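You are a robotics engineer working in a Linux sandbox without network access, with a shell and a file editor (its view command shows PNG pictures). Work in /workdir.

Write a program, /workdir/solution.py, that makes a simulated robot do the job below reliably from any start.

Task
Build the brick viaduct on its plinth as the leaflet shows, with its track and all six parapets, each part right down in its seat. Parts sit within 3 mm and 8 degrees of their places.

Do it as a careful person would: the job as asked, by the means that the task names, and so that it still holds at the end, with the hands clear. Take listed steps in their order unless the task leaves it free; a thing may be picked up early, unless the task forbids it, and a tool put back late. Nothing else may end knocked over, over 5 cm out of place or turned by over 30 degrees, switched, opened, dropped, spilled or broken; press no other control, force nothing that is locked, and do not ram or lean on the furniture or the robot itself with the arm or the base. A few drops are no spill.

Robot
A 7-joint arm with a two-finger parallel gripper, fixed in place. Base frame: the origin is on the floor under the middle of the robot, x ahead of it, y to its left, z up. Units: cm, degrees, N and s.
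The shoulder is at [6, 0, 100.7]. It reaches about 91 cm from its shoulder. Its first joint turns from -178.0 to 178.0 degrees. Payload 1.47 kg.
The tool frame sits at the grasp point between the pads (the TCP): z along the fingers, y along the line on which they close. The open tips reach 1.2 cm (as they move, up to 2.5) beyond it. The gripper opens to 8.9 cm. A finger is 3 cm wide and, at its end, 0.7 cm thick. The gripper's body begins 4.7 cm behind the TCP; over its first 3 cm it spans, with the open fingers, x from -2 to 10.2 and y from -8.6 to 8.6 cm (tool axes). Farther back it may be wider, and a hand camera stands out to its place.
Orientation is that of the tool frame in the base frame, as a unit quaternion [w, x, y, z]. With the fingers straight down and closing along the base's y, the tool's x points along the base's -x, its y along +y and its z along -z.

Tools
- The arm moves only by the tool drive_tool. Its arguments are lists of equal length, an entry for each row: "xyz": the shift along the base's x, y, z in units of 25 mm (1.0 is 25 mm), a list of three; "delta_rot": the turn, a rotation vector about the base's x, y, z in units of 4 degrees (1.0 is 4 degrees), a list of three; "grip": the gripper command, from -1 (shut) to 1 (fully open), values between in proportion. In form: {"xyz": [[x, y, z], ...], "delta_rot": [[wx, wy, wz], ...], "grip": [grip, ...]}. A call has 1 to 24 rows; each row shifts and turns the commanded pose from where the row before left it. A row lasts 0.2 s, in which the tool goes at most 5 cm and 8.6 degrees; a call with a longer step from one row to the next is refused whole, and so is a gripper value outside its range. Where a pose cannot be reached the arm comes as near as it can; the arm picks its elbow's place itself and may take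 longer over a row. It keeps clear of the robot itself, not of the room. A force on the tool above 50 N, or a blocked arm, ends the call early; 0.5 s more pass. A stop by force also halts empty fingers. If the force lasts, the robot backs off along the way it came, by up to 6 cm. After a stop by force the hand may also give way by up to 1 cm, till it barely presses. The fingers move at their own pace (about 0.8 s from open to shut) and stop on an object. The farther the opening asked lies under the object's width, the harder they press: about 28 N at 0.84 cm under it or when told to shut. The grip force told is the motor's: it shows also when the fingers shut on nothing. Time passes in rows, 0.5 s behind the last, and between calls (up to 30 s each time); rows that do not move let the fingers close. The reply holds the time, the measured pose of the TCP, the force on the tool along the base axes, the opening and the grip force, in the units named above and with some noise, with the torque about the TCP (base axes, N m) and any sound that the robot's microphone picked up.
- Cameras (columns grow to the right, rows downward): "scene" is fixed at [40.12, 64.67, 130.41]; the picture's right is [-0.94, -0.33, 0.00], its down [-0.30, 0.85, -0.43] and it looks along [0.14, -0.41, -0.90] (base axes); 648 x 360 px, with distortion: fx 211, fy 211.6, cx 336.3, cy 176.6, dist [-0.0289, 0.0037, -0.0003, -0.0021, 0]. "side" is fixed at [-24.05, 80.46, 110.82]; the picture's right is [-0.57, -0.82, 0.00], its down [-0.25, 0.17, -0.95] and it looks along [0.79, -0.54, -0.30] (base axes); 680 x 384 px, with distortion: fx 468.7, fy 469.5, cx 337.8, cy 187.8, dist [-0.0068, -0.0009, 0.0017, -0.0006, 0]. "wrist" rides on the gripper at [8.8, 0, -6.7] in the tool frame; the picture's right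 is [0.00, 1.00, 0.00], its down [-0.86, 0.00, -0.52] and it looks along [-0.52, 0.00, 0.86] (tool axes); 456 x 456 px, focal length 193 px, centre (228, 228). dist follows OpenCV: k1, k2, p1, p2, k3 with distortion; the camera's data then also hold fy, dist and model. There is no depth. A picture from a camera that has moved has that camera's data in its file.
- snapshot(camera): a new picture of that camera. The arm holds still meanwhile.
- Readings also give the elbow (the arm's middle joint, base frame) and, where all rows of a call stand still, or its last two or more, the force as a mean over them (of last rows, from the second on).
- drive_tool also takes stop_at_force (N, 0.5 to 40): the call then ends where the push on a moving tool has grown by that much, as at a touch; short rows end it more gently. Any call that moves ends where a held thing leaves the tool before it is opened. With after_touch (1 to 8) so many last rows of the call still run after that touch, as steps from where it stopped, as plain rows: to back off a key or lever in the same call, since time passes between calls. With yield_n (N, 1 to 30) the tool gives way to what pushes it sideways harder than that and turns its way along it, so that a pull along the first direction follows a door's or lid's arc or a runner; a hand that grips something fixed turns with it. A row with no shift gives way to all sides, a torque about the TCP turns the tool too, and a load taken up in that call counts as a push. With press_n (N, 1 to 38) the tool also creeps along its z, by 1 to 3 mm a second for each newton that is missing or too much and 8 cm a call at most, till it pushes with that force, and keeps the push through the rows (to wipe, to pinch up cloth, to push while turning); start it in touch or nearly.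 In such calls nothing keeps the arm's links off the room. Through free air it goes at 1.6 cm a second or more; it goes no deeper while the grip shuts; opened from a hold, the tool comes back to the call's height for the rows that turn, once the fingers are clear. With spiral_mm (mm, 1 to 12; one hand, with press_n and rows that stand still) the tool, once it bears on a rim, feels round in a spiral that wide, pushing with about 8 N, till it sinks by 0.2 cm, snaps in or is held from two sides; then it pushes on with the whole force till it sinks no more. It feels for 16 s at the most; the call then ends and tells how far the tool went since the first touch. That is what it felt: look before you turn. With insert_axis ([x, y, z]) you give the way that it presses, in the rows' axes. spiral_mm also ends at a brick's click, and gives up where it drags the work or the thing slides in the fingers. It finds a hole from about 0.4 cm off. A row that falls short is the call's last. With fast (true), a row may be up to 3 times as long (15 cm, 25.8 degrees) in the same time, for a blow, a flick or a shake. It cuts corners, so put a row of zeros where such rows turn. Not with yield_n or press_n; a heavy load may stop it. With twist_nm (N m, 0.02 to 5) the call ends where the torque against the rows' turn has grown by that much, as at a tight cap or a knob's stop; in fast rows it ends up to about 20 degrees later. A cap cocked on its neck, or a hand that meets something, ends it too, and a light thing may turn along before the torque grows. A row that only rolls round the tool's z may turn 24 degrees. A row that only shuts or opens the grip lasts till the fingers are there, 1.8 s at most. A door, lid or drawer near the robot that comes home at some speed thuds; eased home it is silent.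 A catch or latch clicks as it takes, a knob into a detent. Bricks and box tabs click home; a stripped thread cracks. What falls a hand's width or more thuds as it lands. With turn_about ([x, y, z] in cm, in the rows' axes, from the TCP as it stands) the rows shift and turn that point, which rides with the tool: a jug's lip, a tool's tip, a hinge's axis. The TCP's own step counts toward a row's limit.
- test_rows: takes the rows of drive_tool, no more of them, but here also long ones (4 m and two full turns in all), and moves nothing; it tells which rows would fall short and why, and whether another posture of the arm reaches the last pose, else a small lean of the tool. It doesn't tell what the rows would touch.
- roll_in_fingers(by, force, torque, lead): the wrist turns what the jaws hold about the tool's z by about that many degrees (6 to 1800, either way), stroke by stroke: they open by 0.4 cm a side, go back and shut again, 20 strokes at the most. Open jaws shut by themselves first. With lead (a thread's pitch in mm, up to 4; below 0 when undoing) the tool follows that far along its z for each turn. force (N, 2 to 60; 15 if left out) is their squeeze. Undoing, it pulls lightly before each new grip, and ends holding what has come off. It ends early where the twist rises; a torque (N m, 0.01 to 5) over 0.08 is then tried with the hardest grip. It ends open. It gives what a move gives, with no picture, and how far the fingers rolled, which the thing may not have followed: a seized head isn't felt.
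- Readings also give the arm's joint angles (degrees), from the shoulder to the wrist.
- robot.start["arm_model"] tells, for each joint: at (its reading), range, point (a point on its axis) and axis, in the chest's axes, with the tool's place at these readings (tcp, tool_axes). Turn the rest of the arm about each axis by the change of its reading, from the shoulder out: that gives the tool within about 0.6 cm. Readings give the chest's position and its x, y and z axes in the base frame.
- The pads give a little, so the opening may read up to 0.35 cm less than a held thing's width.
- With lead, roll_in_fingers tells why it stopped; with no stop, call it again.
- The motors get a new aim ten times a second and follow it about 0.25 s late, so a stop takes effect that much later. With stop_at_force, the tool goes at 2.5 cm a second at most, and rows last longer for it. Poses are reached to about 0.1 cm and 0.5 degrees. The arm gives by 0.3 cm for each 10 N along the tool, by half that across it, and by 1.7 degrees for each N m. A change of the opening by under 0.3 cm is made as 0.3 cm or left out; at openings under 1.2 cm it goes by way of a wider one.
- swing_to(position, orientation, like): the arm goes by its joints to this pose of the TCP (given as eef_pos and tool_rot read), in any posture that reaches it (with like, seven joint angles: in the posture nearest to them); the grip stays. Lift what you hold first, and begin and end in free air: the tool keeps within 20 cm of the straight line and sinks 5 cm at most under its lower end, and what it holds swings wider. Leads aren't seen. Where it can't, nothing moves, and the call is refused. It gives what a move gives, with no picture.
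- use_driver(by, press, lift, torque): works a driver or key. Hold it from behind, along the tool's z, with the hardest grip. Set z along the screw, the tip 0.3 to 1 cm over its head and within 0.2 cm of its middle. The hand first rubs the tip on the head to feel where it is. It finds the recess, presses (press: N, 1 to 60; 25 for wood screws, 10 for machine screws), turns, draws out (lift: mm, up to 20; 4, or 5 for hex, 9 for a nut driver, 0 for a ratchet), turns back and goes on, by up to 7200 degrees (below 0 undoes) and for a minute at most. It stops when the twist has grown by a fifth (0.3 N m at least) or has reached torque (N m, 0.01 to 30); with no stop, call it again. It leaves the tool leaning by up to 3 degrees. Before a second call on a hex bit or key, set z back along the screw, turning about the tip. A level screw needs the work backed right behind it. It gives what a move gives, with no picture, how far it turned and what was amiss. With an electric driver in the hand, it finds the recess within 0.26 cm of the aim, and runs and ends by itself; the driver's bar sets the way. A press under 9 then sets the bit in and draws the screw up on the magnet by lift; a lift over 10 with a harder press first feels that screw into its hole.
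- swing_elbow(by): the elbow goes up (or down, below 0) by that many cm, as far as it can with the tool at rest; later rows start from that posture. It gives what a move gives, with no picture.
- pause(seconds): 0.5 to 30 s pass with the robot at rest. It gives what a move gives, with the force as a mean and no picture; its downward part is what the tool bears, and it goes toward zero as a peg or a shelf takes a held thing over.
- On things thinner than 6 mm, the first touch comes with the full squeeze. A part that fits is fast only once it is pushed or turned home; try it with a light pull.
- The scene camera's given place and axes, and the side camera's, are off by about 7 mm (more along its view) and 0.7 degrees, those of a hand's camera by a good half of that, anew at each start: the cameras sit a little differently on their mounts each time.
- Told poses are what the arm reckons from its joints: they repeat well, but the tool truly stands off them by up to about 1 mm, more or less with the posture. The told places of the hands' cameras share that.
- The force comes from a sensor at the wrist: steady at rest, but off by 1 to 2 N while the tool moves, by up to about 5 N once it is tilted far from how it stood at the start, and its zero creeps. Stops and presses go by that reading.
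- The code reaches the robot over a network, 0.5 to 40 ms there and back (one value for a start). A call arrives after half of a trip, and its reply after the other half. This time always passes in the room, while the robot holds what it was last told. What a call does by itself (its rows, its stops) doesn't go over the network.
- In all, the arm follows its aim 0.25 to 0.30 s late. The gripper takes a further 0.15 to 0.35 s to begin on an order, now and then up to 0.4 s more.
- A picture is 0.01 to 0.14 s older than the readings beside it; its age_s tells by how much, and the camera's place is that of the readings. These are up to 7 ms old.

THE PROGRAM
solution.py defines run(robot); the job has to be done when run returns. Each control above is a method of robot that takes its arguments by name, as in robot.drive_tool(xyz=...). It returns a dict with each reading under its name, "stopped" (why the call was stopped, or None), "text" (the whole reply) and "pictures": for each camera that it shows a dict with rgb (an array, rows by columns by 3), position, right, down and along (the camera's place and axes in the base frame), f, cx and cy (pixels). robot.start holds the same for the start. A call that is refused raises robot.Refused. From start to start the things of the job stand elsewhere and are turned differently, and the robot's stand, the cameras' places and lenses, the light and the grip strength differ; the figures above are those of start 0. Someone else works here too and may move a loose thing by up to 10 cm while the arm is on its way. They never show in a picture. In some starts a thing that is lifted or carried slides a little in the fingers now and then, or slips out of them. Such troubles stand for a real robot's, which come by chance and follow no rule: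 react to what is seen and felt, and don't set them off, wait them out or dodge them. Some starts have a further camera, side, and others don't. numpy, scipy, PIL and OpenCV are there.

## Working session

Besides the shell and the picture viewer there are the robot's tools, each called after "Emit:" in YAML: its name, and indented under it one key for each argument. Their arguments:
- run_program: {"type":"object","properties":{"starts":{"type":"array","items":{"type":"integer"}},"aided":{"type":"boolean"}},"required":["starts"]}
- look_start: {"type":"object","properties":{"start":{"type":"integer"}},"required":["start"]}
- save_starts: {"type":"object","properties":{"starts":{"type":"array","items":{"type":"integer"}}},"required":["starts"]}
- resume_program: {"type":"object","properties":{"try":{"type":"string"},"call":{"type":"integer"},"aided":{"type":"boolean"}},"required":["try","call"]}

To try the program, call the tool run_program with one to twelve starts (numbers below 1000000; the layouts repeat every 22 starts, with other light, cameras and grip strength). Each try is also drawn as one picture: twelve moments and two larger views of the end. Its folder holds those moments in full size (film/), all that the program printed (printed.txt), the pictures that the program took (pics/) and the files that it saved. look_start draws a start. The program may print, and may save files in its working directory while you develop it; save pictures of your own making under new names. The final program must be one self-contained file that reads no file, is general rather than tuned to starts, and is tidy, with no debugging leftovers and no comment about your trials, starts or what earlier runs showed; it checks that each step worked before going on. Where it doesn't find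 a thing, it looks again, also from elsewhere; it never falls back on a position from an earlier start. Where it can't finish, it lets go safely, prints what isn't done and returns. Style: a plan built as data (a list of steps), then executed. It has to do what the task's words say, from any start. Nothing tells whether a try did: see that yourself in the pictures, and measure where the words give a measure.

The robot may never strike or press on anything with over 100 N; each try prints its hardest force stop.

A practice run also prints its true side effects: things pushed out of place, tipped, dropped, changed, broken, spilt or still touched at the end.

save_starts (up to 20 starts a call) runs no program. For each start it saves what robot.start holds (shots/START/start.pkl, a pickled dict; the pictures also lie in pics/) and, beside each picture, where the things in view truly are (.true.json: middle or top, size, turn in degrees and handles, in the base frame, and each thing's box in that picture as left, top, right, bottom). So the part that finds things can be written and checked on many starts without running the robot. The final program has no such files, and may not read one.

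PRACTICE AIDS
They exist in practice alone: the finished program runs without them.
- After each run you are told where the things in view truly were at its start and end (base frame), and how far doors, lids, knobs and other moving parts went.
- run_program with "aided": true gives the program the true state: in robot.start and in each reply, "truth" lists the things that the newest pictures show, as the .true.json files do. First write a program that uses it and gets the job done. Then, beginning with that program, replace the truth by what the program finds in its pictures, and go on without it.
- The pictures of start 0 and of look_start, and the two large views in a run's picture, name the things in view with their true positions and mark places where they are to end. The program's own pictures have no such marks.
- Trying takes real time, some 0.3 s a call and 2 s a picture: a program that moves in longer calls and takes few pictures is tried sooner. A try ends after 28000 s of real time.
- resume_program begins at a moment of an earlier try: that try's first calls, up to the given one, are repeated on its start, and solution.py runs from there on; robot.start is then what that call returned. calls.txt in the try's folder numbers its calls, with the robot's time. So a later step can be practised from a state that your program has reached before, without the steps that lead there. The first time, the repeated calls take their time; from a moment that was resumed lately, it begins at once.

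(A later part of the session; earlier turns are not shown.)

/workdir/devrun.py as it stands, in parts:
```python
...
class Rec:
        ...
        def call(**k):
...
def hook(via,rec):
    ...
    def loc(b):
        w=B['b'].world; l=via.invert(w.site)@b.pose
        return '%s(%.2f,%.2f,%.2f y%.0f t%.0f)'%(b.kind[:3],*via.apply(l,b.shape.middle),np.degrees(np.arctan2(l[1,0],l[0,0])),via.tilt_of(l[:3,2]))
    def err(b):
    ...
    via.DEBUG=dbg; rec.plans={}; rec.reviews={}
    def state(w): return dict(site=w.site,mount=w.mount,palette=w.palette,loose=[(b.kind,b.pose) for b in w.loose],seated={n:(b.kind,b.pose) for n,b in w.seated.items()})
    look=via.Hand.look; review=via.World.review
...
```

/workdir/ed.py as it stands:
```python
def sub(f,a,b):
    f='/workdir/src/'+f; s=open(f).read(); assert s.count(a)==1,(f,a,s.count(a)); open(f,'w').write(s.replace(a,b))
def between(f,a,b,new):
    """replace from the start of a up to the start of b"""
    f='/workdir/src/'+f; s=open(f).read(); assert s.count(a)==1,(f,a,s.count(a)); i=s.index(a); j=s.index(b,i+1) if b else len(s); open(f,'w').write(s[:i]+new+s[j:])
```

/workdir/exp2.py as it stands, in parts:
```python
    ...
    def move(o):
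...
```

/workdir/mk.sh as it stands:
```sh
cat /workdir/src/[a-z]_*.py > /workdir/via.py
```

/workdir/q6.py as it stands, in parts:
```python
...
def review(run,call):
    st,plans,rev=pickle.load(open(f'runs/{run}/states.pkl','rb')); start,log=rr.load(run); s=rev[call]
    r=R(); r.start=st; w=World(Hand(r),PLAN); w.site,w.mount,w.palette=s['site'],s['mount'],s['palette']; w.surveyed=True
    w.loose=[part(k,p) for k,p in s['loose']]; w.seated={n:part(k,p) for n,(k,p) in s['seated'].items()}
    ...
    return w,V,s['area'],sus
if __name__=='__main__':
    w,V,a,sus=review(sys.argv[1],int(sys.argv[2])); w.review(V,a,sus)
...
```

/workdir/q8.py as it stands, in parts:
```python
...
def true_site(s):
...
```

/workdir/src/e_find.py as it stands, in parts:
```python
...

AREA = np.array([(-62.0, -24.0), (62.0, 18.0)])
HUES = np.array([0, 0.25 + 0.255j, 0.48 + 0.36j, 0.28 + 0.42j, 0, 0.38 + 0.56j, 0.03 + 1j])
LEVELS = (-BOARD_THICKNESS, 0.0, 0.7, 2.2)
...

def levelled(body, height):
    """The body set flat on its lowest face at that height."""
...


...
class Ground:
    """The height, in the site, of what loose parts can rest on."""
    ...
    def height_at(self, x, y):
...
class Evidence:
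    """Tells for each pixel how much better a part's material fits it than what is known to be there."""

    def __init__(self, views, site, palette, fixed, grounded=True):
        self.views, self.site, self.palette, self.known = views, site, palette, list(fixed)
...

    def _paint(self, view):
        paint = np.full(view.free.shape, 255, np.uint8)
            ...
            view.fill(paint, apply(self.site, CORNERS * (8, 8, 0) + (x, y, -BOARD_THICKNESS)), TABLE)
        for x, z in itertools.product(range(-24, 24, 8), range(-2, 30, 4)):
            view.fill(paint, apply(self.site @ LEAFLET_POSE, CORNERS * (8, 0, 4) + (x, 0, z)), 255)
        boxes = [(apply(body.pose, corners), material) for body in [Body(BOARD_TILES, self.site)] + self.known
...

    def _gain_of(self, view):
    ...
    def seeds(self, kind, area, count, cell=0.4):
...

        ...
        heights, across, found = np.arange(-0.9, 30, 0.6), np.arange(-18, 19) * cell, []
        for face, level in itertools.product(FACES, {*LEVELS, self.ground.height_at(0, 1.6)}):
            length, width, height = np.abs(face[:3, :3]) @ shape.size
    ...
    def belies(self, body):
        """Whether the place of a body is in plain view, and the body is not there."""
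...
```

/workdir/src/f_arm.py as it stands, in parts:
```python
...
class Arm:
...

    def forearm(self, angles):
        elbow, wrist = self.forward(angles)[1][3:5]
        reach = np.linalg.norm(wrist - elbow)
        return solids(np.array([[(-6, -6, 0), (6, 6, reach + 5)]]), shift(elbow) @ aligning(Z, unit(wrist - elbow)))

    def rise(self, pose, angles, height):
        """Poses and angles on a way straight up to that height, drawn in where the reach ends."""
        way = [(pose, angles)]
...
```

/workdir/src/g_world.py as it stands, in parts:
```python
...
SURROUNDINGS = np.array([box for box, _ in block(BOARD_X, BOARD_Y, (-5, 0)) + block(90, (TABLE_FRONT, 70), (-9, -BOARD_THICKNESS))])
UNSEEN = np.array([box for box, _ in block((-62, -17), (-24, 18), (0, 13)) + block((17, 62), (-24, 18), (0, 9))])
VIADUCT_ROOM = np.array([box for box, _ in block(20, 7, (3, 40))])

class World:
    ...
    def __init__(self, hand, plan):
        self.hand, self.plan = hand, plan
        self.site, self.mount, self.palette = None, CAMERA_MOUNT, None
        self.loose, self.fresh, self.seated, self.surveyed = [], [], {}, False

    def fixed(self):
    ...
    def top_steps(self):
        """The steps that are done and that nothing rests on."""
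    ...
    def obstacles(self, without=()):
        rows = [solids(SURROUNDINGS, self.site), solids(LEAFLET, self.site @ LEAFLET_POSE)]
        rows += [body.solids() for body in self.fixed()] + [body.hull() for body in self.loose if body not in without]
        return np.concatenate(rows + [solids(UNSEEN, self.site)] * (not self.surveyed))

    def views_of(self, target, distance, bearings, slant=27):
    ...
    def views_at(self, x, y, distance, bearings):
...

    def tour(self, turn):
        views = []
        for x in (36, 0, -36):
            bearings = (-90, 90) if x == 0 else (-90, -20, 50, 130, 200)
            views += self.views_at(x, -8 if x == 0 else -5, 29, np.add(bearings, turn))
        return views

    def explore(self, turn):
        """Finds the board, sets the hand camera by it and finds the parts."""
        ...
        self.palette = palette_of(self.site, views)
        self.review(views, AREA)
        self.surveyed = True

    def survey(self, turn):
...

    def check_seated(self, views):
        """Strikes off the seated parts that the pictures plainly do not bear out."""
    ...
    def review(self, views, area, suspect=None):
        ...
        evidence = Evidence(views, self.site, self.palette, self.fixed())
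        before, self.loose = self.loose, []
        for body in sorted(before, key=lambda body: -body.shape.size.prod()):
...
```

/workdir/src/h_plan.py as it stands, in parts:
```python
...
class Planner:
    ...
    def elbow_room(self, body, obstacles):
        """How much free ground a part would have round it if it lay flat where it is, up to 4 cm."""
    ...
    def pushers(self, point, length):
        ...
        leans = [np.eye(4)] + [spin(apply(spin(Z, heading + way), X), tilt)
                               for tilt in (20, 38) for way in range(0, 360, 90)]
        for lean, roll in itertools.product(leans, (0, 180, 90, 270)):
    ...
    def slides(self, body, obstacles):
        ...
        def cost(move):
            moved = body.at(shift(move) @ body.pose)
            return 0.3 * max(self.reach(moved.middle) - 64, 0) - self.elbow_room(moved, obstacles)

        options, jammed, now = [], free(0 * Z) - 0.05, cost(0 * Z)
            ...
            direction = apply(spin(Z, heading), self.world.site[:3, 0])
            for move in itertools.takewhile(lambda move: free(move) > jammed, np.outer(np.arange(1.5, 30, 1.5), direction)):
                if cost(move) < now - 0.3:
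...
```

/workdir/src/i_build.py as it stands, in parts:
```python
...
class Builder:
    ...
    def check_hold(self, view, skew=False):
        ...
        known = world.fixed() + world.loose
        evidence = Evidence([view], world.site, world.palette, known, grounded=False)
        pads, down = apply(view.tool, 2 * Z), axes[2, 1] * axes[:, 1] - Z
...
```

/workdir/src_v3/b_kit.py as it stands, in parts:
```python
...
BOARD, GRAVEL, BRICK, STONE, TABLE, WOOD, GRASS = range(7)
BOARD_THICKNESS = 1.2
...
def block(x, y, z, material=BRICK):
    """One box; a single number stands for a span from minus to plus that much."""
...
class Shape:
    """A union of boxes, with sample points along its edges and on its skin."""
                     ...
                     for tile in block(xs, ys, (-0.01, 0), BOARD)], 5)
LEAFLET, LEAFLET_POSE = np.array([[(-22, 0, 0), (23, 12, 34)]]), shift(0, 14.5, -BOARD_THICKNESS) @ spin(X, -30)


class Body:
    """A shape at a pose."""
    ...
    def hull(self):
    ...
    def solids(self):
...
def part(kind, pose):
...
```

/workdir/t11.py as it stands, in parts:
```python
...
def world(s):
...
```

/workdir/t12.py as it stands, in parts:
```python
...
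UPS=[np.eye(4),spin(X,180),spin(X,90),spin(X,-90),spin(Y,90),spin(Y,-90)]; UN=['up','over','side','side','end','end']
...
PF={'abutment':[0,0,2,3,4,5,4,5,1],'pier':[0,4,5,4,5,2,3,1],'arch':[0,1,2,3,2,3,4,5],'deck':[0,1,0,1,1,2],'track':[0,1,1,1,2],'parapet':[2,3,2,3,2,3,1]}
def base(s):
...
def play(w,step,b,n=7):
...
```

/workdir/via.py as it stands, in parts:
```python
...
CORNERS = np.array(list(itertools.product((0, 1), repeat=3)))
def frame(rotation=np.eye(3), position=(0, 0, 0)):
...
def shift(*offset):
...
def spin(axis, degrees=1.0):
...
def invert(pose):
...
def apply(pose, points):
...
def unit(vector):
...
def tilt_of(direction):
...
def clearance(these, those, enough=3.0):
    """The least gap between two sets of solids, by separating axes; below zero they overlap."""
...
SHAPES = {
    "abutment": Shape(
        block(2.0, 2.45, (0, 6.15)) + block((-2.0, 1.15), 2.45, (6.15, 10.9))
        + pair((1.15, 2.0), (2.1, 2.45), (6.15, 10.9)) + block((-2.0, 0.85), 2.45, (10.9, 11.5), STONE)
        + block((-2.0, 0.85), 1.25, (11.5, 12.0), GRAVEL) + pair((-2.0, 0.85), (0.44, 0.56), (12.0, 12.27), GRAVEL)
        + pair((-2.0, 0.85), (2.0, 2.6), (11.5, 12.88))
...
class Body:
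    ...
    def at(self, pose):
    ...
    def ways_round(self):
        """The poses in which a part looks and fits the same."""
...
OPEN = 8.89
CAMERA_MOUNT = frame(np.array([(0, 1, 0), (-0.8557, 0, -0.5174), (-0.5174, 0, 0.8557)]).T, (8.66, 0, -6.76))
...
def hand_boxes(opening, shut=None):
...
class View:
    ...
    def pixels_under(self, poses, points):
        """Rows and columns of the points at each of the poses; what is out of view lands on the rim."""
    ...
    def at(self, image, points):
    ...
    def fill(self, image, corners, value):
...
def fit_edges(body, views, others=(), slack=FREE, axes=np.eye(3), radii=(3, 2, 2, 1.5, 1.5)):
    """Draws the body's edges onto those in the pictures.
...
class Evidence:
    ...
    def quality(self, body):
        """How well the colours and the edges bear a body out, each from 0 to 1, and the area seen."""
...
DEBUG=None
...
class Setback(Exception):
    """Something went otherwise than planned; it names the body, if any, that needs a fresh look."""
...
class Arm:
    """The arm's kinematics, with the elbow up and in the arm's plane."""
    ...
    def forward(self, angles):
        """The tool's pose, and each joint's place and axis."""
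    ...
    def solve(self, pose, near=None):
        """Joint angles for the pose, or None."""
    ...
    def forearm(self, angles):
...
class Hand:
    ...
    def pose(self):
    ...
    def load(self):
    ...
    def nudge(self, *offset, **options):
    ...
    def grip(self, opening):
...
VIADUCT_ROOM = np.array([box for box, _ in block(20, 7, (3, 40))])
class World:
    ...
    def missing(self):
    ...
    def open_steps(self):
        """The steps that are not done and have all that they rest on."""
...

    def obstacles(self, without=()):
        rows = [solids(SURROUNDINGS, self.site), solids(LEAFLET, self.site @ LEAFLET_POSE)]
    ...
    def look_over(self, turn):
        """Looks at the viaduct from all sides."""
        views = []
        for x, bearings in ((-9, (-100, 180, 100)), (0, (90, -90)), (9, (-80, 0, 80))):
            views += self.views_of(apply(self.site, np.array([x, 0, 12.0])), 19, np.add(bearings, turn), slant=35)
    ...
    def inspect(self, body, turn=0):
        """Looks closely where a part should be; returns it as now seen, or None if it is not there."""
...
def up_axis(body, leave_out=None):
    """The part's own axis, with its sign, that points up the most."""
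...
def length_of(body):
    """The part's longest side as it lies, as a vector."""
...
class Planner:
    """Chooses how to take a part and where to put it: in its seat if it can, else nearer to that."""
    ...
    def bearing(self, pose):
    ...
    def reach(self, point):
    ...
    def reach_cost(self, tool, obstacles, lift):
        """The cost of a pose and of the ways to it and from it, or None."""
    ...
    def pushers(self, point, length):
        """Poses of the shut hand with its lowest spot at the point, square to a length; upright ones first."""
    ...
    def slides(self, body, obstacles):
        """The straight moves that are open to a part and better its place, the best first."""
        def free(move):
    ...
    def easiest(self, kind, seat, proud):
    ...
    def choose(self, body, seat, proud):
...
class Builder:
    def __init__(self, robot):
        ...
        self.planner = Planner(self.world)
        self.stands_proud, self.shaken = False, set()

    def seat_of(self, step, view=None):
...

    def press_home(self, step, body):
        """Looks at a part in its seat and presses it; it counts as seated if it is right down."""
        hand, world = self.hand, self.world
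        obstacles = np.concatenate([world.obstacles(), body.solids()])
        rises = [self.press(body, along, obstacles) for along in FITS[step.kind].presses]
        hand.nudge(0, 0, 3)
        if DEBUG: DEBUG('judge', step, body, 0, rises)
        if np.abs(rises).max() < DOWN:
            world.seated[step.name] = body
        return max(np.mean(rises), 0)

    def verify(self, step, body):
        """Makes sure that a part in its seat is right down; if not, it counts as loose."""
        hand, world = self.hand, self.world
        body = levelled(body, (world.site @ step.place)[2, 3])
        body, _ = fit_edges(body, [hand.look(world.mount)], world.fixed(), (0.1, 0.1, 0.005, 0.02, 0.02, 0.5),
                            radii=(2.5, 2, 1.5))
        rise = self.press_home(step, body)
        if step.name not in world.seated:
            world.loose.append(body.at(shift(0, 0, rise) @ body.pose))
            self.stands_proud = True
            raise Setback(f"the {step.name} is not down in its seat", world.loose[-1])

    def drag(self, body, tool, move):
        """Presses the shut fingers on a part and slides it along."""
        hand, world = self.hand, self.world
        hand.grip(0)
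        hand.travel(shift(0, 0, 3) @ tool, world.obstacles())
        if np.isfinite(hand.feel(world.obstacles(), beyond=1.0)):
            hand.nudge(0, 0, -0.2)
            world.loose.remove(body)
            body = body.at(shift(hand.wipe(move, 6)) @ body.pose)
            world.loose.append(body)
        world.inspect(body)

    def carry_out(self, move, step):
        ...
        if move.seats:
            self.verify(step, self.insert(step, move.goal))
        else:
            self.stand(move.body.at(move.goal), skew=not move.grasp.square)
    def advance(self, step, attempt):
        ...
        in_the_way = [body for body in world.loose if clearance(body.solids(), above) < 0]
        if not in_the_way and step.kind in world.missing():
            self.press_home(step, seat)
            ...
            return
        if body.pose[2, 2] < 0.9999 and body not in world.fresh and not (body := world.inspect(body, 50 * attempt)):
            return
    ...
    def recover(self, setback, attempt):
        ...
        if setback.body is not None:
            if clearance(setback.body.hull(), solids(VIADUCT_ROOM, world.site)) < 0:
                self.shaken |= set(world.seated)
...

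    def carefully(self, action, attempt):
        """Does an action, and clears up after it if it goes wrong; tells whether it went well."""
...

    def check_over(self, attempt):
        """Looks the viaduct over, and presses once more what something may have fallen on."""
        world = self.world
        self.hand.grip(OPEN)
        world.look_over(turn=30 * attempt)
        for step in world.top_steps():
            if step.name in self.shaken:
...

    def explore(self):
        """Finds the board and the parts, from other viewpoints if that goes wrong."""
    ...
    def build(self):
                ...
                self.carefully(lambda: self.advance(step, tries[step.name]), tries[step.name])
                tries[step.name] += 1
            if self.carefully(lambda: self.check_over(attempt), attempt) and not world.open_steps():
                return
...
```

```bash
cd /workdir; cp -r src src_v4; python - <<'E'
from ed import *
sub('b_kit.py','''LEAFLET, LEAFLET_POSE = np.array([[(-22, 0, 0), (23, 12, 34)]]), shift(0, 14.5, -BOARD_THICKNESS) @ spin(X, -30)
''','''LEAFLET = Shape(block(22, (0, 12), (0, 34)), 5)
''')
sub('e_find.py','AREA = np.array([(-62.0, -24.0), (62.0, 18.0)])','AREA = np.array([(-62.0, -24.0), (62.0, 20.0)])')
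sub('e_find.py','''def levelled(body, height):''','''def leaflet_at(site, x, y, yaw):
    return site @ shift(x, y, -BOARD_THICKNESS) @ spin(Z, yaw) @ spin(X, -30)


def spot_leaflet(site, views, palette):
    """The leaflet's pose: its foot is the line behind the board with table before it and none on it."""
    poses = np.array([leaflet_at(site, *place) for place in itertools.product(
        np.arange(-5, 5.1, 1), np.arange(12.5, 21, 0.25), np.arange(-9, 9.1, 1))])
    foot, scores = np.outer(np.linspace(-20.5, 20.5, 42), X), 0
    for view in views:
        table = np.exp(-0.5 * (np.abs(view.chroma - palette[TABLE]) / 0.08) ** 2)
        before, on = (view.pixels_under(poses, foot + offset) for offset in ((0, -0.35, -0.2), (0, 0, 0.4)))
        scores += ((table[before] - table[on]) * view.free[before] * view.free[on]).sum(1)
    return poses[scores.argmax()]


def levelled(body, height):''')
between('e_find.py','''    def __init__(self, views, site, palette, fixed, grounded=True):''','''    def _paint''','''    def __init__(self, world, views, known, grounded=True):
        self.site, self.palette, self.leaflet = world.site, world.palette, world.leaflet
        self.views, self.known = views, list(known)
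        self.gains, self.best_views = {view: self._gain_of(view) for view in views}, {}
        self.ground = Ground(self.site, known) if grounded else None
        self.slots = [part("parapet", self.site @ shift(x, y, 0.3)) for x in (25.6, 37.4) for y in (-9, -13, -17)]

''')
sub('e_find.py','''        for x, z in itertools.product(range(-24, 24, 8), range(-2, 30, 4)):
            view.fill(paint, apply(self.site @ LEAFLET_POSE, CORNERS * (8, 0, 4) + (x, 0, z)), 255)''','''        for x, z in itertools.product(range(-24, 24, 8), range(0, 32, 4)):
            view.fill(paint, apply(self.leaflet.pose, CORNERS * (8, 0, 4) + (x, 0, z)), 255)''')
sub('e_find.py','''{*LEVELS, self.ground.height_at(0, 1.6)}''','''{*LEVELS, *(self.ground.height_at(x, 1.6) for x in (-9, 0, 9))}''')
sub('g_world.py','''        self.site, self.mount, self.palette = None, CAMERA_MOUNT, None
        self.loose, self.fresh, self.seated, self.surveyed = [], [], {}, False
''','''        self.site, self.mount, self.palette, self.leaflet = None, CAMERA_MOUNT, None, None
        self.loose, self.fresh, self.seated, self.doubted = [], [], {}, set()
''')
sub('g_world.py','''        rows = [solids(SURROUNDINGS, self.site), solids(LEAFLET, self.site @ LEAFLET_POSE)]
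        rows += [body.solids() for body in self.fixed()] + [body.hull() for body in self.loose if body not in without]
        return np.concatenate(rows + [solids(UNSEEN, self.site)] * (not self.surveyed))
''','''        if self.leaflet is None:
            return np.concatenate([solids(SURROUNDINGS, self.site), solids(UNSEEN, self.site),
                                   solids(LEAFLET.boxes, leaflet_at(self.site, 0, 14, 0))])
        return np.concatenate([solids(SURROUNDINGS, self.site), self.leaflet.solids()]
                              + [body.solids() for body in self.fixed()]
                              + [body.hull() for body in self.loose if body not in without])
''')
sub('g_world.py','''UNSEEN = np.array([box for box, _ in block((-62, -17), (-24, 18), (0, 13)) + block((17, 62), (-24, 18), (0, 9))])''',
'''UNSEEN = np.array([box for box, _ in block((-62, -17), (-24, 18), (0, 13)) + block((17, 62), (-24, 18), (0, 9))
                   + block(18, 5.2, (0, 2.2)) + block(18, (-18, -13), (0, 1.5))])''')
between('g_world.py','    def tour(self, turn):','    def explore(self','''    def tour(self, turn):
        """Pictures of all the ground on and round the board."""
        all_round = (-90, -20, 50, 130, 200)
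        stops = [((36, -5), all_round), ((0, -8), (-90, 90)), ((0, 12), (0, 180)), ((-36, -5), all_round)]
        return [view for (x, y), bearings in stops for view in self.views_at(x, y, 29, np.add(bearings, turn))]

''')
sub('g_world.py','''        self.review(views, AREA)
        self.surveyed = True
''','''        self.leaflet = Body(LEAFLET, spot_leaflet(self.site, views, self.palette))
        self.review(views, AREA)
''')
between('g_world.py','    def check_seated(self, views):','        before, self.loose','''    def doubt_seated(self, views):
        """Notes the seated parts that the pictures plainly do not bear out."""
        tops = {step.name: self.seated[step.name] for step in self.top_steps()}
        evidence = Evidence(self, views, [body for body in self.fixed() if body not in tops.values()])
        evidence.known += tops.values()
        self.doubted |= {name for name, body in tops.items() if evidence.belies(body)}

    def review(self, views, area, suspect=None):
        """Checks the parts against the pictures and looks in the area for those that are gone."""
        self.doubt_seated(views)
        evidence = Evidence(self, views, self.fixed())
''')
sub('i_build.py','Evidence([view], world.site, world.palette, known, grounded=False)','Evidence(world, [view], known, grounded=False)')
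E
sh mk.sh; cat > q11.py <<'E'
from q6 import *
rows=[]
for run in ['024_start110','024_start119','024_start111','024_start123','021_start26','021_start24','021_start42','018_start12','018_start19','018_start3','018_start15']:
    st,plans,rev=pickle.load(open(f'runs/{run}/states.pkl','rb'))
    w,V,a,s=review(run,min(rev)); t=time.time(); L=invert(w.site)@spot_leaflet(w.site,V,w.palette)
    print(run,L[:2,3].round(2),round(np.degrees(np.arctan2(L[1,0],L[0,0]))),round(time.time()-t,1))
E
python q11.py
```

```text
024_start110 [ 2.  16.5] -4 0.4
024_start119 [ 3.   13.25] 0 0.4
024_start111 [-2.  14.5] -3 0.4
024_start123 [ 1.  15.5] -6 0.4
021_start26 [ 2.   15.75] 6 0.4
021_start24 [ 1. 16.] -5 0.4
021_start42 [-3. 16.] -3 0.4
018_start12 [-2.  15.5] -3 0.4
018_start19 [ 4.   13.75] 1 0.4
018_start3 [ 0. 16.] 6 0.4
018_start15 [ 3.   17.25] 1 0.4
```

```bash
cd /workdir; python - <<'E'
from ed import *
sub('i_build.py','''        self.stands_proud, self.shaken = False, set()
''','''        self.pressed_in_vain = set()
''')
between('i_build.py','    def press_home(self, step, body):','    def drag(self','''    def press_home(self, step, body):
        """Presses on a part in its seat; tells how much higher it stands at each place that it is pressed on."""
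        obstacles = np.concatenate([self.world.obstacles(), body.solids()])
        rises = [self.press(body, along, obstacles) for along in FITS[step.kind].presses]
        self.hand.nudge(0, 0, 3)
        if DEBUG: DEBUG('judge', step, body, 0, rises)
        return np.array(rises)

    def verify(self, step, body):
        """Makes sure that a part in its seat is right down; if not, it counts as loose."""
        world, rises = self.world, self.press_home(step, body)
        world.seated.pop(step.name, None)
        world.doubted.discard(step.name)
        if np.abs(rises).max() > DOWN:
            world.loose.append(body.at(shift(0, 0, max(rises.mean(), 0)) @ body.pose))
            self.pressed_in_vain.add(step.name)
            raise Setback(f"the {step.name} is not down in its seat", world.loose[-1])
        world.seated[step.name] = body

    def as_seated(self, step, body):
        """A part that has been let go in its seat, where the hand camera now shows it."""
        hand, world = self.hand, self.world
        body = levelled(body, (world.site @ step.place)[2, 3])
        return fit_edges(body, [hand.look(world.mount)], world.fixed(), (0.1, 0.1, 0.005, 0.02, 0.02, 0.5),
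                         radii=(2.5, 2, 1.5))[0]

    def verify_doubted(self):
        """Presses once more what may have been hit or has not shown, once nothing can be lying on it."""
        world = self.world
        if not world.missing() and not any(map(world.is_at_viaduct, world.loose)):
            for step in world.top_steps():
                if step.name in world.doubted:
                    self.verify(step, world.seated[step.name])

''')
sub('i_build.py','''            self.verify(step, self.insert(step, move.goal))
''','''            self.verify(step, self.as_seated(step, self.insert(step, move.goal)))
''')
between('i_build.py','''        if not in_the_way and step.kind in world.missing():''','''        if body.pose[2, 2] < 0.9999''','''        if not in_the_way and step.kind in world.missing() and np.abs(self.press_home(step, seat)).max() < DOWN:
            world.seated[step.name] = seat
            return
        if not in_the_way and not any(body.kind == step.kind for body in world.loose):
            raise Setback(f"no {step.kind} is in sight")
        body = in_the_way[0] if in_the_way else planner.easiest(step.kind, seat.pose, proud)
        if (body.kind == step.kind and step.name not in self.pressed_in_vain and tilt_of(body.pose[:3, 2]) < 7
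                and min(map(body.distance, seat.ways_round())) < 0.9):
            world.loose.remove(body)
            self.verify(step, self.as_seated(step, body))
            return
        self.pressed_in_vain.discard(step.name)
''')
between('i_build.py','''            if clearance(setback.body.hull(), solids(VIADUCT_ROOM''','''    def carefully''','''            if world.is_at_viaduct(setback.body):
                world.doubted |= set(world.seated)
            world.inspect(setback.body, 50 * attempt)
        for look in (world.survey, world.look_over):
            if world.missing():
                look(turn=25 * attempt)

''')
between('i_build.py','    def check_over(self, attempt):','    def explore(self):','''    def check_over(self, attempt):
        """Looks the viaduct over, and presses what is then in doubt."""
        self.world.look_over(turn=30 * attempt)
        self.verify_doubted()

''')
sub('i_build.py','''                tries[step.name] += 1
''','''                self.carefully(self.verify_doubted, tries[step.name])
                tries[step.name] += 1 if any(body.kind == step.kind for body in world.loose) else 5
''')
sub('g_world.py','''        """Looks at the viaduct from all sides."""
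''','''        """Looks at the viaduct from all sides."""
        self.hand.grip(OPEN)
''')
sub('g_world.py','''    def obstacles(self, without=()):''','''    def is_at_viaduct(self, body):
        return clearance(body.hull(), solids(VIADUCT_ROOM, self.site)) < 0

    def obstacles(self, without=()):''')
E
sh mk.sh
sed -i 's/w.surveyed=True/w.leaflet=Body(LEAFLET,s.get("leaflet",leaflet_at(w.site,0,14,0)))/' q6.py
sed -i 's/w.surveyed=True/w.leaflet=Body(LEAFLET,leaflet_at(site,0,14.5,0))/' t12.py
sed -i 's/palette=w.palette,loose/palette=w.palette,leaflet=w.leaflet.pose,loose/' devrun.py
grep -n "surveyed\|LEAFLET_POSE\|Evidence(" *.py | grep -v "^via.py" | cut -c1-140
cat > q12.py <<'E'
"""replay reviews: q12.py run call..."""
from q6 import *
import via
def loc(w,b):
    l=invert(w.site)@b.pose; return '%s(%.2f,%.2f,%.2f y%.0f t%.0f)'%(b.kind[:3],*apply(l,b.shape.middle),np.degrees(np.arctan2(l[1,0],l[0,0])),tilt_of(l[:3,2]))
def replay(run,call,verbose=True):
    st,plans,rev=pickle.load(open(f'runs/{run}/states.pkl','rb'))
    w0,V0,_,_=review(run,min(rev)); L=Body(LEAFLET,spot_leaflet(w0.site,V0,w0.palette))
    w,V,a,sus=review(run,call); w.leaflet=L; before=list(w.loose)
    via.DEBUG=(lambda what,*a: isinstance(what,str) or print('   confirm',loc(w,a[0]),np.round(what.quality(a[0]),2))) if verbose else None
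    t=time.time(); w.review(V,a,sus); via.DEBUG=None
    new=[b for b in w.loose if b not in before]
    print(run,call,'missing',w.missing(),'doubt',w.doubted,[loc(w,b) for b in new],'%.0fs'%(time.time()-t)); return w,V,new
def show(w,t):
    if t is None: return None
    if isinstance(t,Drag): return loc(w,t.body)+' drag %s t%d'%((t.move@w.site[:3,:3]).round(1)[:2],tilt_of(-t.tool[:3,2]))
    return loc(w,t.body)+' -> '+('seat' if t.seats else loc(w,t.body.at(t.goal)))+' cost %.1f w%.1f o%.1f t%d sq%d'%(t.cost,t.grasp.width,t.opening,tilt_of(-(t.body.pose@t.grasp.pose)[:3,2]),t.grasp.square)
if __name__=='__main__':
    for c in sys.argv[2:]:
        w,V,new=replay(sys.argv[1],int(c))
        for b in new:
            step=next((s for s in w.open_steps() if s.kind==b.kind),None)
            if step: print('  plan',show(w,Planner(w).choose(b,w.site@step.place,FITS[b.kind].proud)))
E
python q12.py 024_start119 266; python q12.py 024_start110 371 395
```

```text
t11.py:6:    V,site=views(s); r=R(); r.start=load(s)[1]; h=Hand(r); w=World(h,PLAN); w.site=site; w.surveyed=True
t7.py:13:        V,_=views(s,[z]); t0=time.time(); E=Evidence(V,site,pal,fixtures(site)); Q={}
t8.py:3:V=[V[int(i)] for i in sys.argv[2].split(',')]; E=Evidence(V,site,pal,fixtures(site))
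   confirm dec(-4.72,-0.80,13.07 y172 t1) [  0.87   0.83 133.52]
024_start119 266 missing [] doubt {'middle arch', 'left arch'} ['dec(-4.72,-0.80,13.07 y172 t1)'] 1s
  plan dec(-4.72,-0.80,13.07 y172 t1) -> seat cost 1.5 w5.6 o7.4 t0 sq1
   confirm tra(-8.04,15.67,-0.80 y-3 t0) [ 0.76  0.68 99.39]
024_start110 371 missing [] doubt set() ['tra(-8.04,15.67,-0.80 y-3 t0)'] 1s
  plan None
024_start110 395 missing ['track'] doubt set() [] 1s
```

```bash
cd /workdir; cat > q13.py <<'E'
from q12 import *
w,V,new=replay('024_start110',371); b=new[0]; P=Planner(w); ob=P.obstacles(b); length=length_of(b)
top = b.middle + Z * (b.shape.size @ np.abs(up_axis(b))) / 2
print('reach',P.reach(b.middle), 'bearing in site',(P.bearing(b.pose)@w.site[:3,:3]).round(2))
for off in (0,0.35,-0.35):
  for t in P.pushers(top+off*length,length):
    poses=[shift(0,0,8)@t,shift(0,0,3)@t,t]
    c=clearance(solids(hand_boxes(0),poses),ob,3); r=P.reach_cost(t,ob,4)
    if c>0 or r is not None: print(off,(t[:3,2]@w.site[:3,:3]).round(2),(t[:3,0]@w.site[:3,:3]).round(2),round(c,2),P.arm.solve(t) is not None,r)
print([ (m@w.site[:3,:3]).round(1)[:2] for m in P.slides(b,ob)])
E
python q13.py
```

```text
   confirm tra(-8.04,15.67,-0.80 y-3 t0) [ 0.76  0.68 99.39]
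024_start110 371 missing [] doubt set() ['tra(-8.04,15.67,-0.80 y-3 t0)'] 1s
reach 76.2137364791773 bearing in site [ 0.09  1.   -0.  ]
0 [ 0. -0. -1.] [ 1.   -0.04  0.  ] 0.25 False None
0 [ 0. -0. -1.] [-1.    0.04 -0.  ] 0.25 False None
0 [ 0. -0. -1.] [-0.04 -1.    0.  ] 0.41 False None
0 [ 0.02  0.34 -0.94] [ 1.   -0.04  0.  ] 0.69 True None
0 [ 0.02  0.34 -0.94] [-1.    0.04 -0.  ] 0.69 True None
0 [-0.34  0.02 -0.94] [ 0.94 -0.04 -0.34] 0.06 False None
0 [-0.34  0.02 -0.94] [-0.94  0.04  0.34] 0.06 False None
0 [-0.34  0.02 -0.94] [-0.04 -1.    0.  ] 0.42 False None
0 [ 0.34 -0.02 -0.94] [ 0.94 -0.04  0.34] 0.14 False None
0 [ 0.34 -0.02 -0.94] [-0.94  0.04 -0.34] 0.14 False None
0 [ 0.34 -0.02 -0.94] [-0.04 -1.    0.  ] 0.42 False None
0 [-0.62  0.03 -0.79] [-0.04 -1.    0.  ] 0.42 False None
0 [ 0.62 -0.03 -0.79] [-0.04 -1.    0.  ] 0.42 False None
0.35 [ 0. -0. -1.] [ 1.   -0.04  0.  ] 0.14 False None
0.35 [ 0. -0. -1.] [-1.    0.04 -0.  ] 0.14 False None
0.35 [ 0. -0. -1.] [-0.04 -1.    0.  ] 0.3 False None
0.35 [ 0.02  0.34 -0.94] [ 1.   -0.04  0.  ] 0.58 True None
0.35 [ 0.02  0.34 -0.94] [-1.    0.04 -0.  ] 0.58 True None
0.35 [-0.34  0.02 -0.94] [-0.04 -1.    0.  ] 0.32 False None
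0.35 [ 0.34 -0.02 -0.94] [ 0.94 -0.04  0.34] 0.04 False None
0.35 [ 0.34 -0.02 -0.94] [-0.94  0.04 -0.34] 0.04 False None
0.35 [ 0.34 -0.02 -0.94] [-0.04 -1.    0.  ] 0.32 False None
0.35 [-0.62  0.03 -0.79] [-0.04 -1.    0.  ] 0.32 False None
0.35 [ 0.62 -0.03 -0.79] [-0.04 -1.    0.  ] 0.32 False None
-0.35 [ 0. -0. -1.] [ 1.   -0.04  0.  ] 0.35 False None
-0.35 [ 0. -0. -1.] [-1.    0.04 -0.  ] 0.35 False None
-0.35 [ 0. -0. -1.] [-0.04 -1.    0.  ] 0.51 False None
-0.35 [ 0.02  0.34 -0.94] [ 1.   -0.04  0.  ] 0.79 True None
-0.35 [ 0.02  0.34 -0.94] [-1.    0.04 -0.  ] 0.79 True None
-0.35 [-0.34  0.02 -0.94] [ 0.94 -0.04 -0.34] 0.16 False None
-0.35 [-0.34  0.02 -0.94] [-0.94  0.04  0.34] 0.16 False None
-0.35 [-0.34  0.02 -0.94] [-0.04 -1.    0.  ] 0.53 False None
-0.35 [ 0.34 -0.02 -0.94] [ 0.94 -0.04  0.34] 0.24 False None
-0.35 [ 0.34 -0.02 -0.94] [-0.94  0.04 -0.34] 0.24 False None
-0.35 [ 0.34 -0.02 -0.94] [-0.04 -1.    0.  ] 0.53 False None
-0.35 [-0.62  0.03 -0.79] [-0.04 -1.    0.  ] 0.53 False None
-0.35 [ 0.62 -0.03 -0.79] [-0.04 -1.    0.  ] 0.53 False None
[array([-0.7, -1.3]), array([-4.3, -1.2]), array([ 2.6, -1.5]), array([-7.2, -1.9]), array([-22.5,  -0. ]), array([ 5.8, -1.6]), array([-25.5,  -0. ]), array([-10.5,  -0. ]), array([-13.5,  -0. ]), array([-28.5,  -0. ]), array([-16.5,  -0. ]), array([-6., -0.]), array([-19.5,  -0. ]), array([ 8.7, -2.3])]
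```

```bash
cd /workdir; cat > q14.py <<'E'
from q8 import *
for s in range(22):
    site=true_site(s); st=pickle.load(open(f'shots/{s}/start.pkl','rb')); a=Arm(st); p=apply(invert(site),a.points[0]); print(s,p.round(1),round(15-p[1],1),end=' | ')
print(st['arm_model']['range'])
a=Arm(st)
for lim in (42,36,30,27):
  a.limits[3,0]=lim; o=[]
  for tilt in (0,5,10,15,20,28):
    turn=spin(Y,-tilt)@spin(X,180)@spin(Z,90); r=60
    while a.solve(shift(a.points[0][0]+r,0,74.3)@turn@shift(0,0,-2.4)) is not None: r+=0.1
    o.append(round(r,1))
  print(lim,o)
E
python q14.py
```

```text
0 [-15.  -60.3  25.5] 75.3 | 1 [-20.3 -55.2  25.5] 70.2 | 2 [-10.1 -55.3  25.5] 70.3 | 3 [-24.5 -43.5  25.5] 58.5 | 4 [-15.3 -50.3  25.5] 65.3 | 5 [-20.1 -50.3  25.5] 65.3 | 6 [ -0.3 -55.2  25.5] 70.2 | 7 [ -0.3 -55.2  25.5] 70.2 | 8 [-19.5 -43.5  25.5] 58.5 | 9 [-15.3 -50.3  25.5] 65.3 | 10 [-10.1 -55.3  25.5] 70.3 | 11 [  4.7 -50.2  25.5] 65.2 | 12 [-20.1 -50.3  25.5] 65.3 | 13 [-15.3 -50.3  25.5] 65.3 | 14 [  0.5 -48.5  25.5] 63.5 | 15 [-20.1 -50.3  25.5] 65.3 | 16 [ -5.1 -50.3  25.5] 65.3 | 17 [-10.2 -50.2  25.5] 65.2 | 18 [  4.7 -50.2  25.5] 65.2 | 19 [-15.1 -60.3  25.5] 75.3 | 20 [-10.3 -50.2  25.5] 65.2 | 21 [  0.5 -48.5  25.5] 63.5 | [[-175.0, 175.0], [-116.0, 118.0], [-175.0, 175.0], [-3.0, 181.0], [-175.0, 175.0], [-95.0, 178.0], [-175.0, 175.0]]
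42 [71.6, 74.0, 76.2, 78.4, 80.4, 83.2]
36 [72.1, 74.5, 76.7, 78.9, 80.8, 83.7]
30 [72.4, 74.8, 77.0, 79.1, 81.1, 84.0]
27 [72.5, 74.9, 77.1, 79.2, 81.2, 84.1]
```

```bash
cd /workdir; cat >> q13.py <<'E'
t=[t for t in P.pushers(top,length) if P.arm.solve(t) is not None][0]; a=P.arm.solve(t); print(a.round())
for p in (t@shift(0,0,-4),shift(0,0,4)@t): print(P.arm.solve(p,a))
print(clearance(P.arm.forearm(a),ob),P.arm.forward(a)[1].round(1), [round(clearance(P.arm.forearm(a),ob[i:i+1]),1) for i in range(len(ob)) if clearance(P.arm.forearm(a),ob[i:i+1])<2])
E
python q13.py | tail -12
```

```text
[39. 60.  0. 65.  2. 35. 86.]
[39.30834528 52.49089812  0.         71.42723544  1.84363575 36.13066485
 85.5495247 ]
[39.35233706 55.75574213  0.         65.09911784  1.69750752 39.19199055
 85.76466653]
-0.09666633678209208 [[  6.    0.  100.7]
 [  6.    0.  100.7]
 [ 25.6  16.1 115.5]
 [ 27.6  17.7 111. ]
 [ 52.8  38.4  97.9]
 [ 52.8  38.4  97.9]
 [ 60.9  45.   91.4]] [np.float64(2.0), np.float64(2.0), np.float64(1.7), np.float64(0.7), np.float64(1.2), np.float64(1.2), np.float64(2.0), np.float64(0.8), np.float64(0.3), np.float64(0.3), np.float64(1.0), np.float64(-0.1), np.float64(1.5), np.float64(0.8)]
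```

```bash
cd /workdir; python - <<'E'
from ed import *
between('f_arm.py','    def forearm(self, angles):','    def rise(self','''    def forearm(self, angles):
        _, points, axes = self.forward(angles)
        along = points[4] - points[3]
        pose = frame(np.column_stack([np.cross(axes[3], unit(along)), axes[3], unit(along)]), points[3])
        return solids(np.array([[(-5.5, -7, 0), (5.5, 7, np.linalg.norm(along) + 5)]]), pose)

''')
sub('h_plan.py','for tilt in (20, 38) for way','for tilt in (12, 24, 38) for way')
E
sh mk.sh; cat > t14.py <<'E'
"""gutter scenes"""
from t12 import *
import t12
def gutter(kind,seed):
    g=np.random.default_rng(seed); s=int(g.choice([1,2,3,4,12,13,18,19,20])); w=base(s)
    w.leaflet=Body(LEAFLET,leaflet_at(w.site,g.uniform(-3,3),g.uniform(13.5,17.3),0)); 
    while True:
        y,yaw=g.uniform(13.3,17.3),g.uniform(-6,6)
        if y-21*abs(np.radians(yaw))>13: break
    w.leaflet=Body(LEAFLET,leaflet_at(w.site,g.uniform(-3,3),y,yaw))
    idx=int(g.choice([i for i,p in enumerate(PLAN) if p.kind==kind]))
    for p in PLAN[:idx+1]:
        c=[b for b in w.loose if b.kind==p.kind]
        if c: w.loose.remove(max(c,key=lambda b:b.pose[2,2]))
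        if p is not PLAN[idx]: w.seated[p.name]=part(p.kind,w.site@p.place)
    f=int(g.choice(PF[kind]))
    for _ in range(3000):
        xy=(g.normal()*10,g.uniform(12,18))
        b=part(kind,w.site@shift(*xy,0)@spin(Z,g.normal()*8)@UPS[f]@shift(-SHAPES[kind].middle)); b=levelled(b,w.site[2,3]-1.2)
        if abs(xy[0])<20 and clearance(b.at(shift(0,0,.03)@b.pose).solids(),w.obstacles())>0: break
    else: return None
    w.loose.append(b); return s,w,PLAN[idx],b,UN[f]
if __name__=='__main__':
    for kind in sys.argv[1].split(','):
        seeds=range(*map(int,sys.argv[2].split('-'))) if '-' in sys.argv[2] else map(int,sys.argv[2].split(','))
        n=ok=0; T=time.time()
        for seed in seeds:
            r=gutter(kind,seed)
            if r is None: continue
            s,w,step,b,f=r; t0=time.time(); foot=apply(invert(w.leaflet.pose),b.middle)[1]; good,txt=play(w,step,b,9); n+=1; ok+=good
            print(kind,seed,'L%d'%s,'foot%.1f'%foot,txt,'%.0fs'%(time.time()-t0),flush=True)
        print('==',kind,ok,'/',n,'%.0fs'%(time.time()-T),flush=True)
E
python q12.py 024_start110 371; (python t14.py track 0-16 > o1.txt &  python t14.py parapet 0-14 > o2.txt; wait); cat o1.txt o2.txt
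```

```text
   confirm tra(-8.04,15.67,-0.80 y-3 t0) [ 0.76  0.68 99.39]
024_start110 371 missing [] doubt set() ['tra(-8.04,15.67,-0.80 y-3 t0)'] 1s
  plan tra(-8.04,15.67,-0.80 y-3 t0) drag [-0.7 -1.3] t11
track 0 L19 foot-2.3 (4,15,-1.2)z- drag t24(3,14,-1.2)z- drag t11(-6,14,-1.2)z- FAIL 5s
track 1 L12 foot-1.8 (0,15,-1.2)z- drag t0(-24,15,-1.2)z- [6.2 t31>57](-33,1,0.0)x- seat8 3s
track 2 L19 foot-1.4 (10,13,-1.2)y+ [9.1 t31>61 skew](-33,-12,0.0)x- seat8 2s
track 3 L19 foot-1.8 (-6,14,-1.2)z- drag t12(-12,14,-1.2)z- FAIL 3s
track 5 L18 foot-1.6 (-3,13,-1.2)z+ FAIL 1s
track 6 L12 foot-1.7 (13,15,-1.2)z- drag t11(10,14,-1.2)z- drag t0(1,14,-1.2)z- drag t0(-0,13,-1.2)z- drag t0(-5,13,-1.2)z- FAIL 9s
track 7 L20 foot-2.0 (-13,13,-1.2)y+ [7.0 t31>59 skew](-36,-5,0.0)x+ seat9 2s
track 8 L18 foot-1.9 (-2,14,-1.2)z- drag t0(13,14,-1.2)z- [8.8 t20>69](-33,-7,0.0)x+ seat10 3s
track 9 L4 foot-3.5 (16,14,-1.2)y+ [5.7 t31>58](-33,-2,0.0)x- seat8 2s
track 11 L2 foot-3.9 (-18,14,-1.2)z- drag t0(-17,15,-1.2)z- [6.9 t20>69](-36,-9,0.0)x+ seat9 3s
track 12 L13 foot-1.6 (11,12,-1.2)y+ [7.3 t32>59 skew](-33,-2,0.0)x- seat8 2s
track 13 L20 foot-3.7 (6,14,-1.2)y+ [5.7 t19>69](-36,-5,0.0)x+ seat9 2s
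track 14 L2 foot-1.7 (-6,15,-1.2)z+ drag t11(-30,15,-1.2)z+ seat6 2s
track 15 L20 foot-1.8 (-5,12,-1.2)y+ [7.4 t19>70 skew](-36,-5,0.0)x- [7.3 t46>43](-36,-5,0.0)z+ seat3 2s
== track 10 / 14 45s
parapet 0 L19 foot-2.3 (4,15,-1.2)y+ [15.1 t31>61 skew](-36,-7,0.0)x- seat6 2s
parapet 1 L12 foot-1.5 (6,15,-1.2)y- drag t0(1,14,-1.2)y- [8.5 t19>69](-33,1,0.0)x- seat7 3s
parapet 2 L19 foot-1.2 (10,13,-1.2)z- drag t11(8,13,-1.2)z- drag t11(2,13,-1.2)z- drag t11(-4,13,-1.2)z- FAIL 12s
parapet 3 L19 foot-1.2 (5,14,-1.2)y+ drag t11(-10,14,-1.2)y+ FAIL 3s
parapet 4 L18 foot-1.1 (7,13,-1.2)y+ FAIL 1s
parapet 5 L18 foot-1.5 (-3,13,-1.2)y+ FAIL 1s
parapet 6 L12 foot-1.7 (13,15,-1.2)y+ drag t11(10,14,-1.2)y+ drag t0(1,14,-1.2)y+ drag t0(-6,14,-1.2)y+ drag t0(-8,13,-1.2)y+ FAIL 8s
parapet 7 L20 foot-1.8 (-13,13,-1.2)z- [8.8 t31>61 skew](-36,-5,0.0)x- [4.5 t45>43](-36,-5,0.0)z+ seat2 2s
parapet 8 L18 foot-3.2 (8,14,-1.2)y+ [9.6 t20>69](-33,-14,0.0)x+ seat7 2s
parapet 9 L4 foot-3.3 (16,14,-1.2)z- [4.9 t31>57](-33,-2,0.0)x- [5.5 t46>44](-33,-2,0.0)z+ seat2 3s
parapet 10 L18 foot-1.3 (-5,13,-1.2)y+ FAIL 1s
parapet 11 L2 foot-3.8 (-18,14,-1.2)y- [8.3 t20>70](-33,-4,0.0)x+ seat6 2s
parapet 12 L13 foot-1.4 (11,12,-1.2)z- drag t0(-1,12,-1.2)z- FAIL 6s
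parapet 13 L20 foot-3.2 (6,14,-1.2)y- drag t0(3,14,-1.2)y- [9.7 t19>69](-33,0,0.0)x+ seat6 3s
== parapet 7 / 14 48s
```

```bash
cd /workdir; python - <<'E'
from ed import *
sub('h_plan.py','''            return 0.3 * max(self.reach(moved.middle) - 64, 0) - self.elbow_room(moved, obstacles)
''','''            room = self.elbow_room(moved, obstacles) + clearance(moved.hull(), self.world.leaflet.solids(), 4)
            return 0.3 * max(self.reach(moved.middle) - 64, 0) - room
''')
sub('h_plan.py','np.arange(1.5, 30, 1.5)','np.arange(1.5, 38, 1.5)')
E
sh mk.sh; (python t14.py track 0,3,5,6,16,17,18,19,20,21 > o1.txt &  python t14.py parapet 2,3,4,5,6,10,12 > o2.txt; wait); cat o1.txt o2.txt
```

```text
track 0 L19 foot-2.3 (4,15,-1.2)z- drag t24(-32,15,-1.2)z- drag t24(-33,17,-1.2)z- FAIL 7s
track 3 L19 foot-1.8 (-6,14,-1.2)z- drag t24(-33,14,-1.2)z- drag t37(-34,19,-1.2)z- [15.1 t31>61 skew](-36,-12,0.0)x+ seat8 9s
track 5 L18 foot-1.6 (-3,13,-1.2)z+ drag t11(-36,13,-1.2)z+ drag t24(-35,16,-1.2)z+ seat7 4s
track 6 L12 foot-1.7 (13,15,-1.2)z- drag t11(9,13,-1.2)z- drag t0(-3,13,-1.2)z- drag t0(-41,13,-1.2)z- [7.3 t20>69](-33,1,0.0)x+ seat9 7s
track 16 L12 foot-1.3 (-16,13,-1.2)z- FAIL 1s
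track 17 L18 foot-1.6 (-8,14,-1.2)y+ [7.3 t32>59 skew](-33,-7,0.0)x+ seat10 2s
track 18 L20 foot-2.6 (2,13,-1.2)z- drag t0(-33,13,-1.2)z- drag t0(-33,17,-1.2)z- [6.7 t19>70](-36,-5,0.0)x+ seat9 4s
track 19 L13 foot-2.4 (8,15,-1.2)y+ [7.6 t20>69](-33,-2,0.0)x+ seat8 2s
track 20 L20 foot-1.7 (-1,14,-1.2)z+ drag t0(-37,14,-1.2)z+ drag t11(-37,18,-1.2)z+ seat4 4s
== track 7 / 9 43s
parapet 2 L19 foot-1.2 (10,13,-1.2)z- drag t11(8,12,-1.2)z- drag t11(-29,12,-1.2)z- drag t24(-31,16,-1.2)z- [8.2 t31>61 skew](-36,-2,0.0)x+ [11.2 t0>0](-36,-12,0.0)x+ seat7 19s
parapet 3 L19 foot-1.2 (5,14,-1.2)y+ drag t11(-31,14,-1.2)y+ drag t24(-31,17,-1.2)y+ [15.4 t31>61 skew](-33,-7,0.0)x+ [5.7 t45>43](-36,-12,0.0)z+ seat2 8s
parapet 4 L18 foot-1.1 (7,13,-1.2)y+ drag t11(43,13,-1.2)y+ [9.3 t31>58](-33,-14,0.0)x- seat6 4s
parapet 5 L18 foot-1.5 (-3,13,-1.2)y+ drag t11(28,13,-1.2)y+ drag t0(28,16,-1.2)y+ [13.1 t20>70 skew](-33,-7,0.0)x- seat6 4s
parapet 6 L12 foot-1.7 (13,15,-1.2)y+ drag t11(7,13,-1.2)y+ drag t0(-3,13,-1.2)y+ drag t0(-32,13,-1.2)y+ drag t0(-32,16,-1.2)y+ [8.6 t19>69](-36,-4,0.0)x- [4.7 t45>44](-33,1,0.0)z+ seat2 9s
parapet 10 L18 foot-1.3 (-5,13,-1.2)y+ drag t11(28,13,-1.2)y+ drag t0(28,17,-1.2)y+ [19.5 t0>0](-33,-14,0.0)y+ [8.0 t19>69](-33,-14,0.0)x+ seat7 11s
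parapet 12 L13 foot-1.4 (11,12,-1.2)z- drag t0(-6,12,-1.2)z- drag t0(-42,12,-1.2)z- [14.3 t9>10](-36,-2,0.0)z- [4.5 t31>57](-36,-2,0.0)x+ [4.5 t46>44](-36,-2,0.0)z+ seat2 11s
== parapet 7 / 7 66s
```

```bash
cd /workdir; tail -qn1 runs/02[14]*/printed.txt runs/018*/printed.txt; free -m
```

```text
calls 93 sim 170 real 140 cpu 33
calls 592 sim 919 real 816 cpu 61
calls 649 sim 1044 real 920 cpu 58
calls 570 sim 877 real 798 cpu 69
calls 916 sim 1383 real 1068 cpu 80
calls 786 sim 1241 real 1070 cpu 71
calls 949 sim 1551 real 1289 cpu 197
calls 629 sim 958 real 816 cpu 57
calls 638 sim 975 real 874 cpu 56
calls 703 sim 1021 real 937 cpu 57
calls 843 sim 1331 real 1184 cpu 97
calls 596 sim 861 real 800 cpu 52
               total        used        free      shared  buff/cache   available
Mem:            3984         358        3316          13         548        3626
Swap:              0           0           0
```

```bash
cd /workdir; cat > q15.py <<'E'
import rr,glob,os,re,numpy as np
for d in sorted(glob.glob('runs/0[12][0-9]_*')):
    run=os.path.basename(d)
    if not os.path.exists(d+'/diag.txt') or run<'015': continue
    L=[l for l in open(d+'/diag.txt') if 'has left the fingers' in l]
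    if not L: continue
    s,log=rr.load(run)
    for l in L:
        i=int(l.split()[0]); n,k,o=log[i]; j=i-1
        while isinstance(log[j][2],str): j-=1
        a=np.array(log[j][2]['eef_pos']); e=np.array(o['eef_pos']); g=np.array(k['position']) if n=='swing_to' else a+np.sum(k['xyz'],0)*2.5
        print(run,i,l.split()[4],n[:5],'len %.0f at %.2f z%.0f'%(np.linalg.norm(g-a),np.linalg.norm(e-a)/max(np.linalg.norm(g-a),.1),e[2]-75.2),'dt %.1f'%(o['t']-log[j][2]['t']))
E
python q15.py
```

```text
015_start6 98 pier: drive len 16 at 1.00 z27 dt 2.2
015_start6 248 deck: drive len 2 at 1.03 z4 dt 1.3
015_start6 289 deck: drive len 16 at 1.00 z20 dt 1.7
015_start6 439 deck: drive len 16 at 0.73 z16 dt 1.4
016_start6 193 arch: drive len 16 at 0.73 z18 dt 1.6
016_start8 268 deck: drive len 16 at 0.98 z20 dt 1.6
016_start8 340 track: swing len 22 at 0.16 z22 dt 1.1
016_start8 443 right swing len 26 at 0.97 z21 dt 1.5
017_start7 54 parapet swing len 13 at 0.87 z12 dt 1.9
018_start19 127 pier drive len 2 at 0.06 z15 dt 1.5
021_start42 97 pier drive len 16 at 1.00 z26 dt 1.7
024_start110 363 track swing len 16 at 0.98 z21 dt 1.7
024_start111 323 deck drive len 16 at 1.00 z20 dt 1.8
024_start119 216 arch swing len 34 at 0.27 z23 dt 1.6
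024_start119 258 deck swing len 45 at 0.92 z20 dt 3.1
024_start123 313 deck swing len 42 at 0.94 z22 dt 2.1
024_start123 330 deck drive len 16 at 0.68 z15 dt 1.3
```

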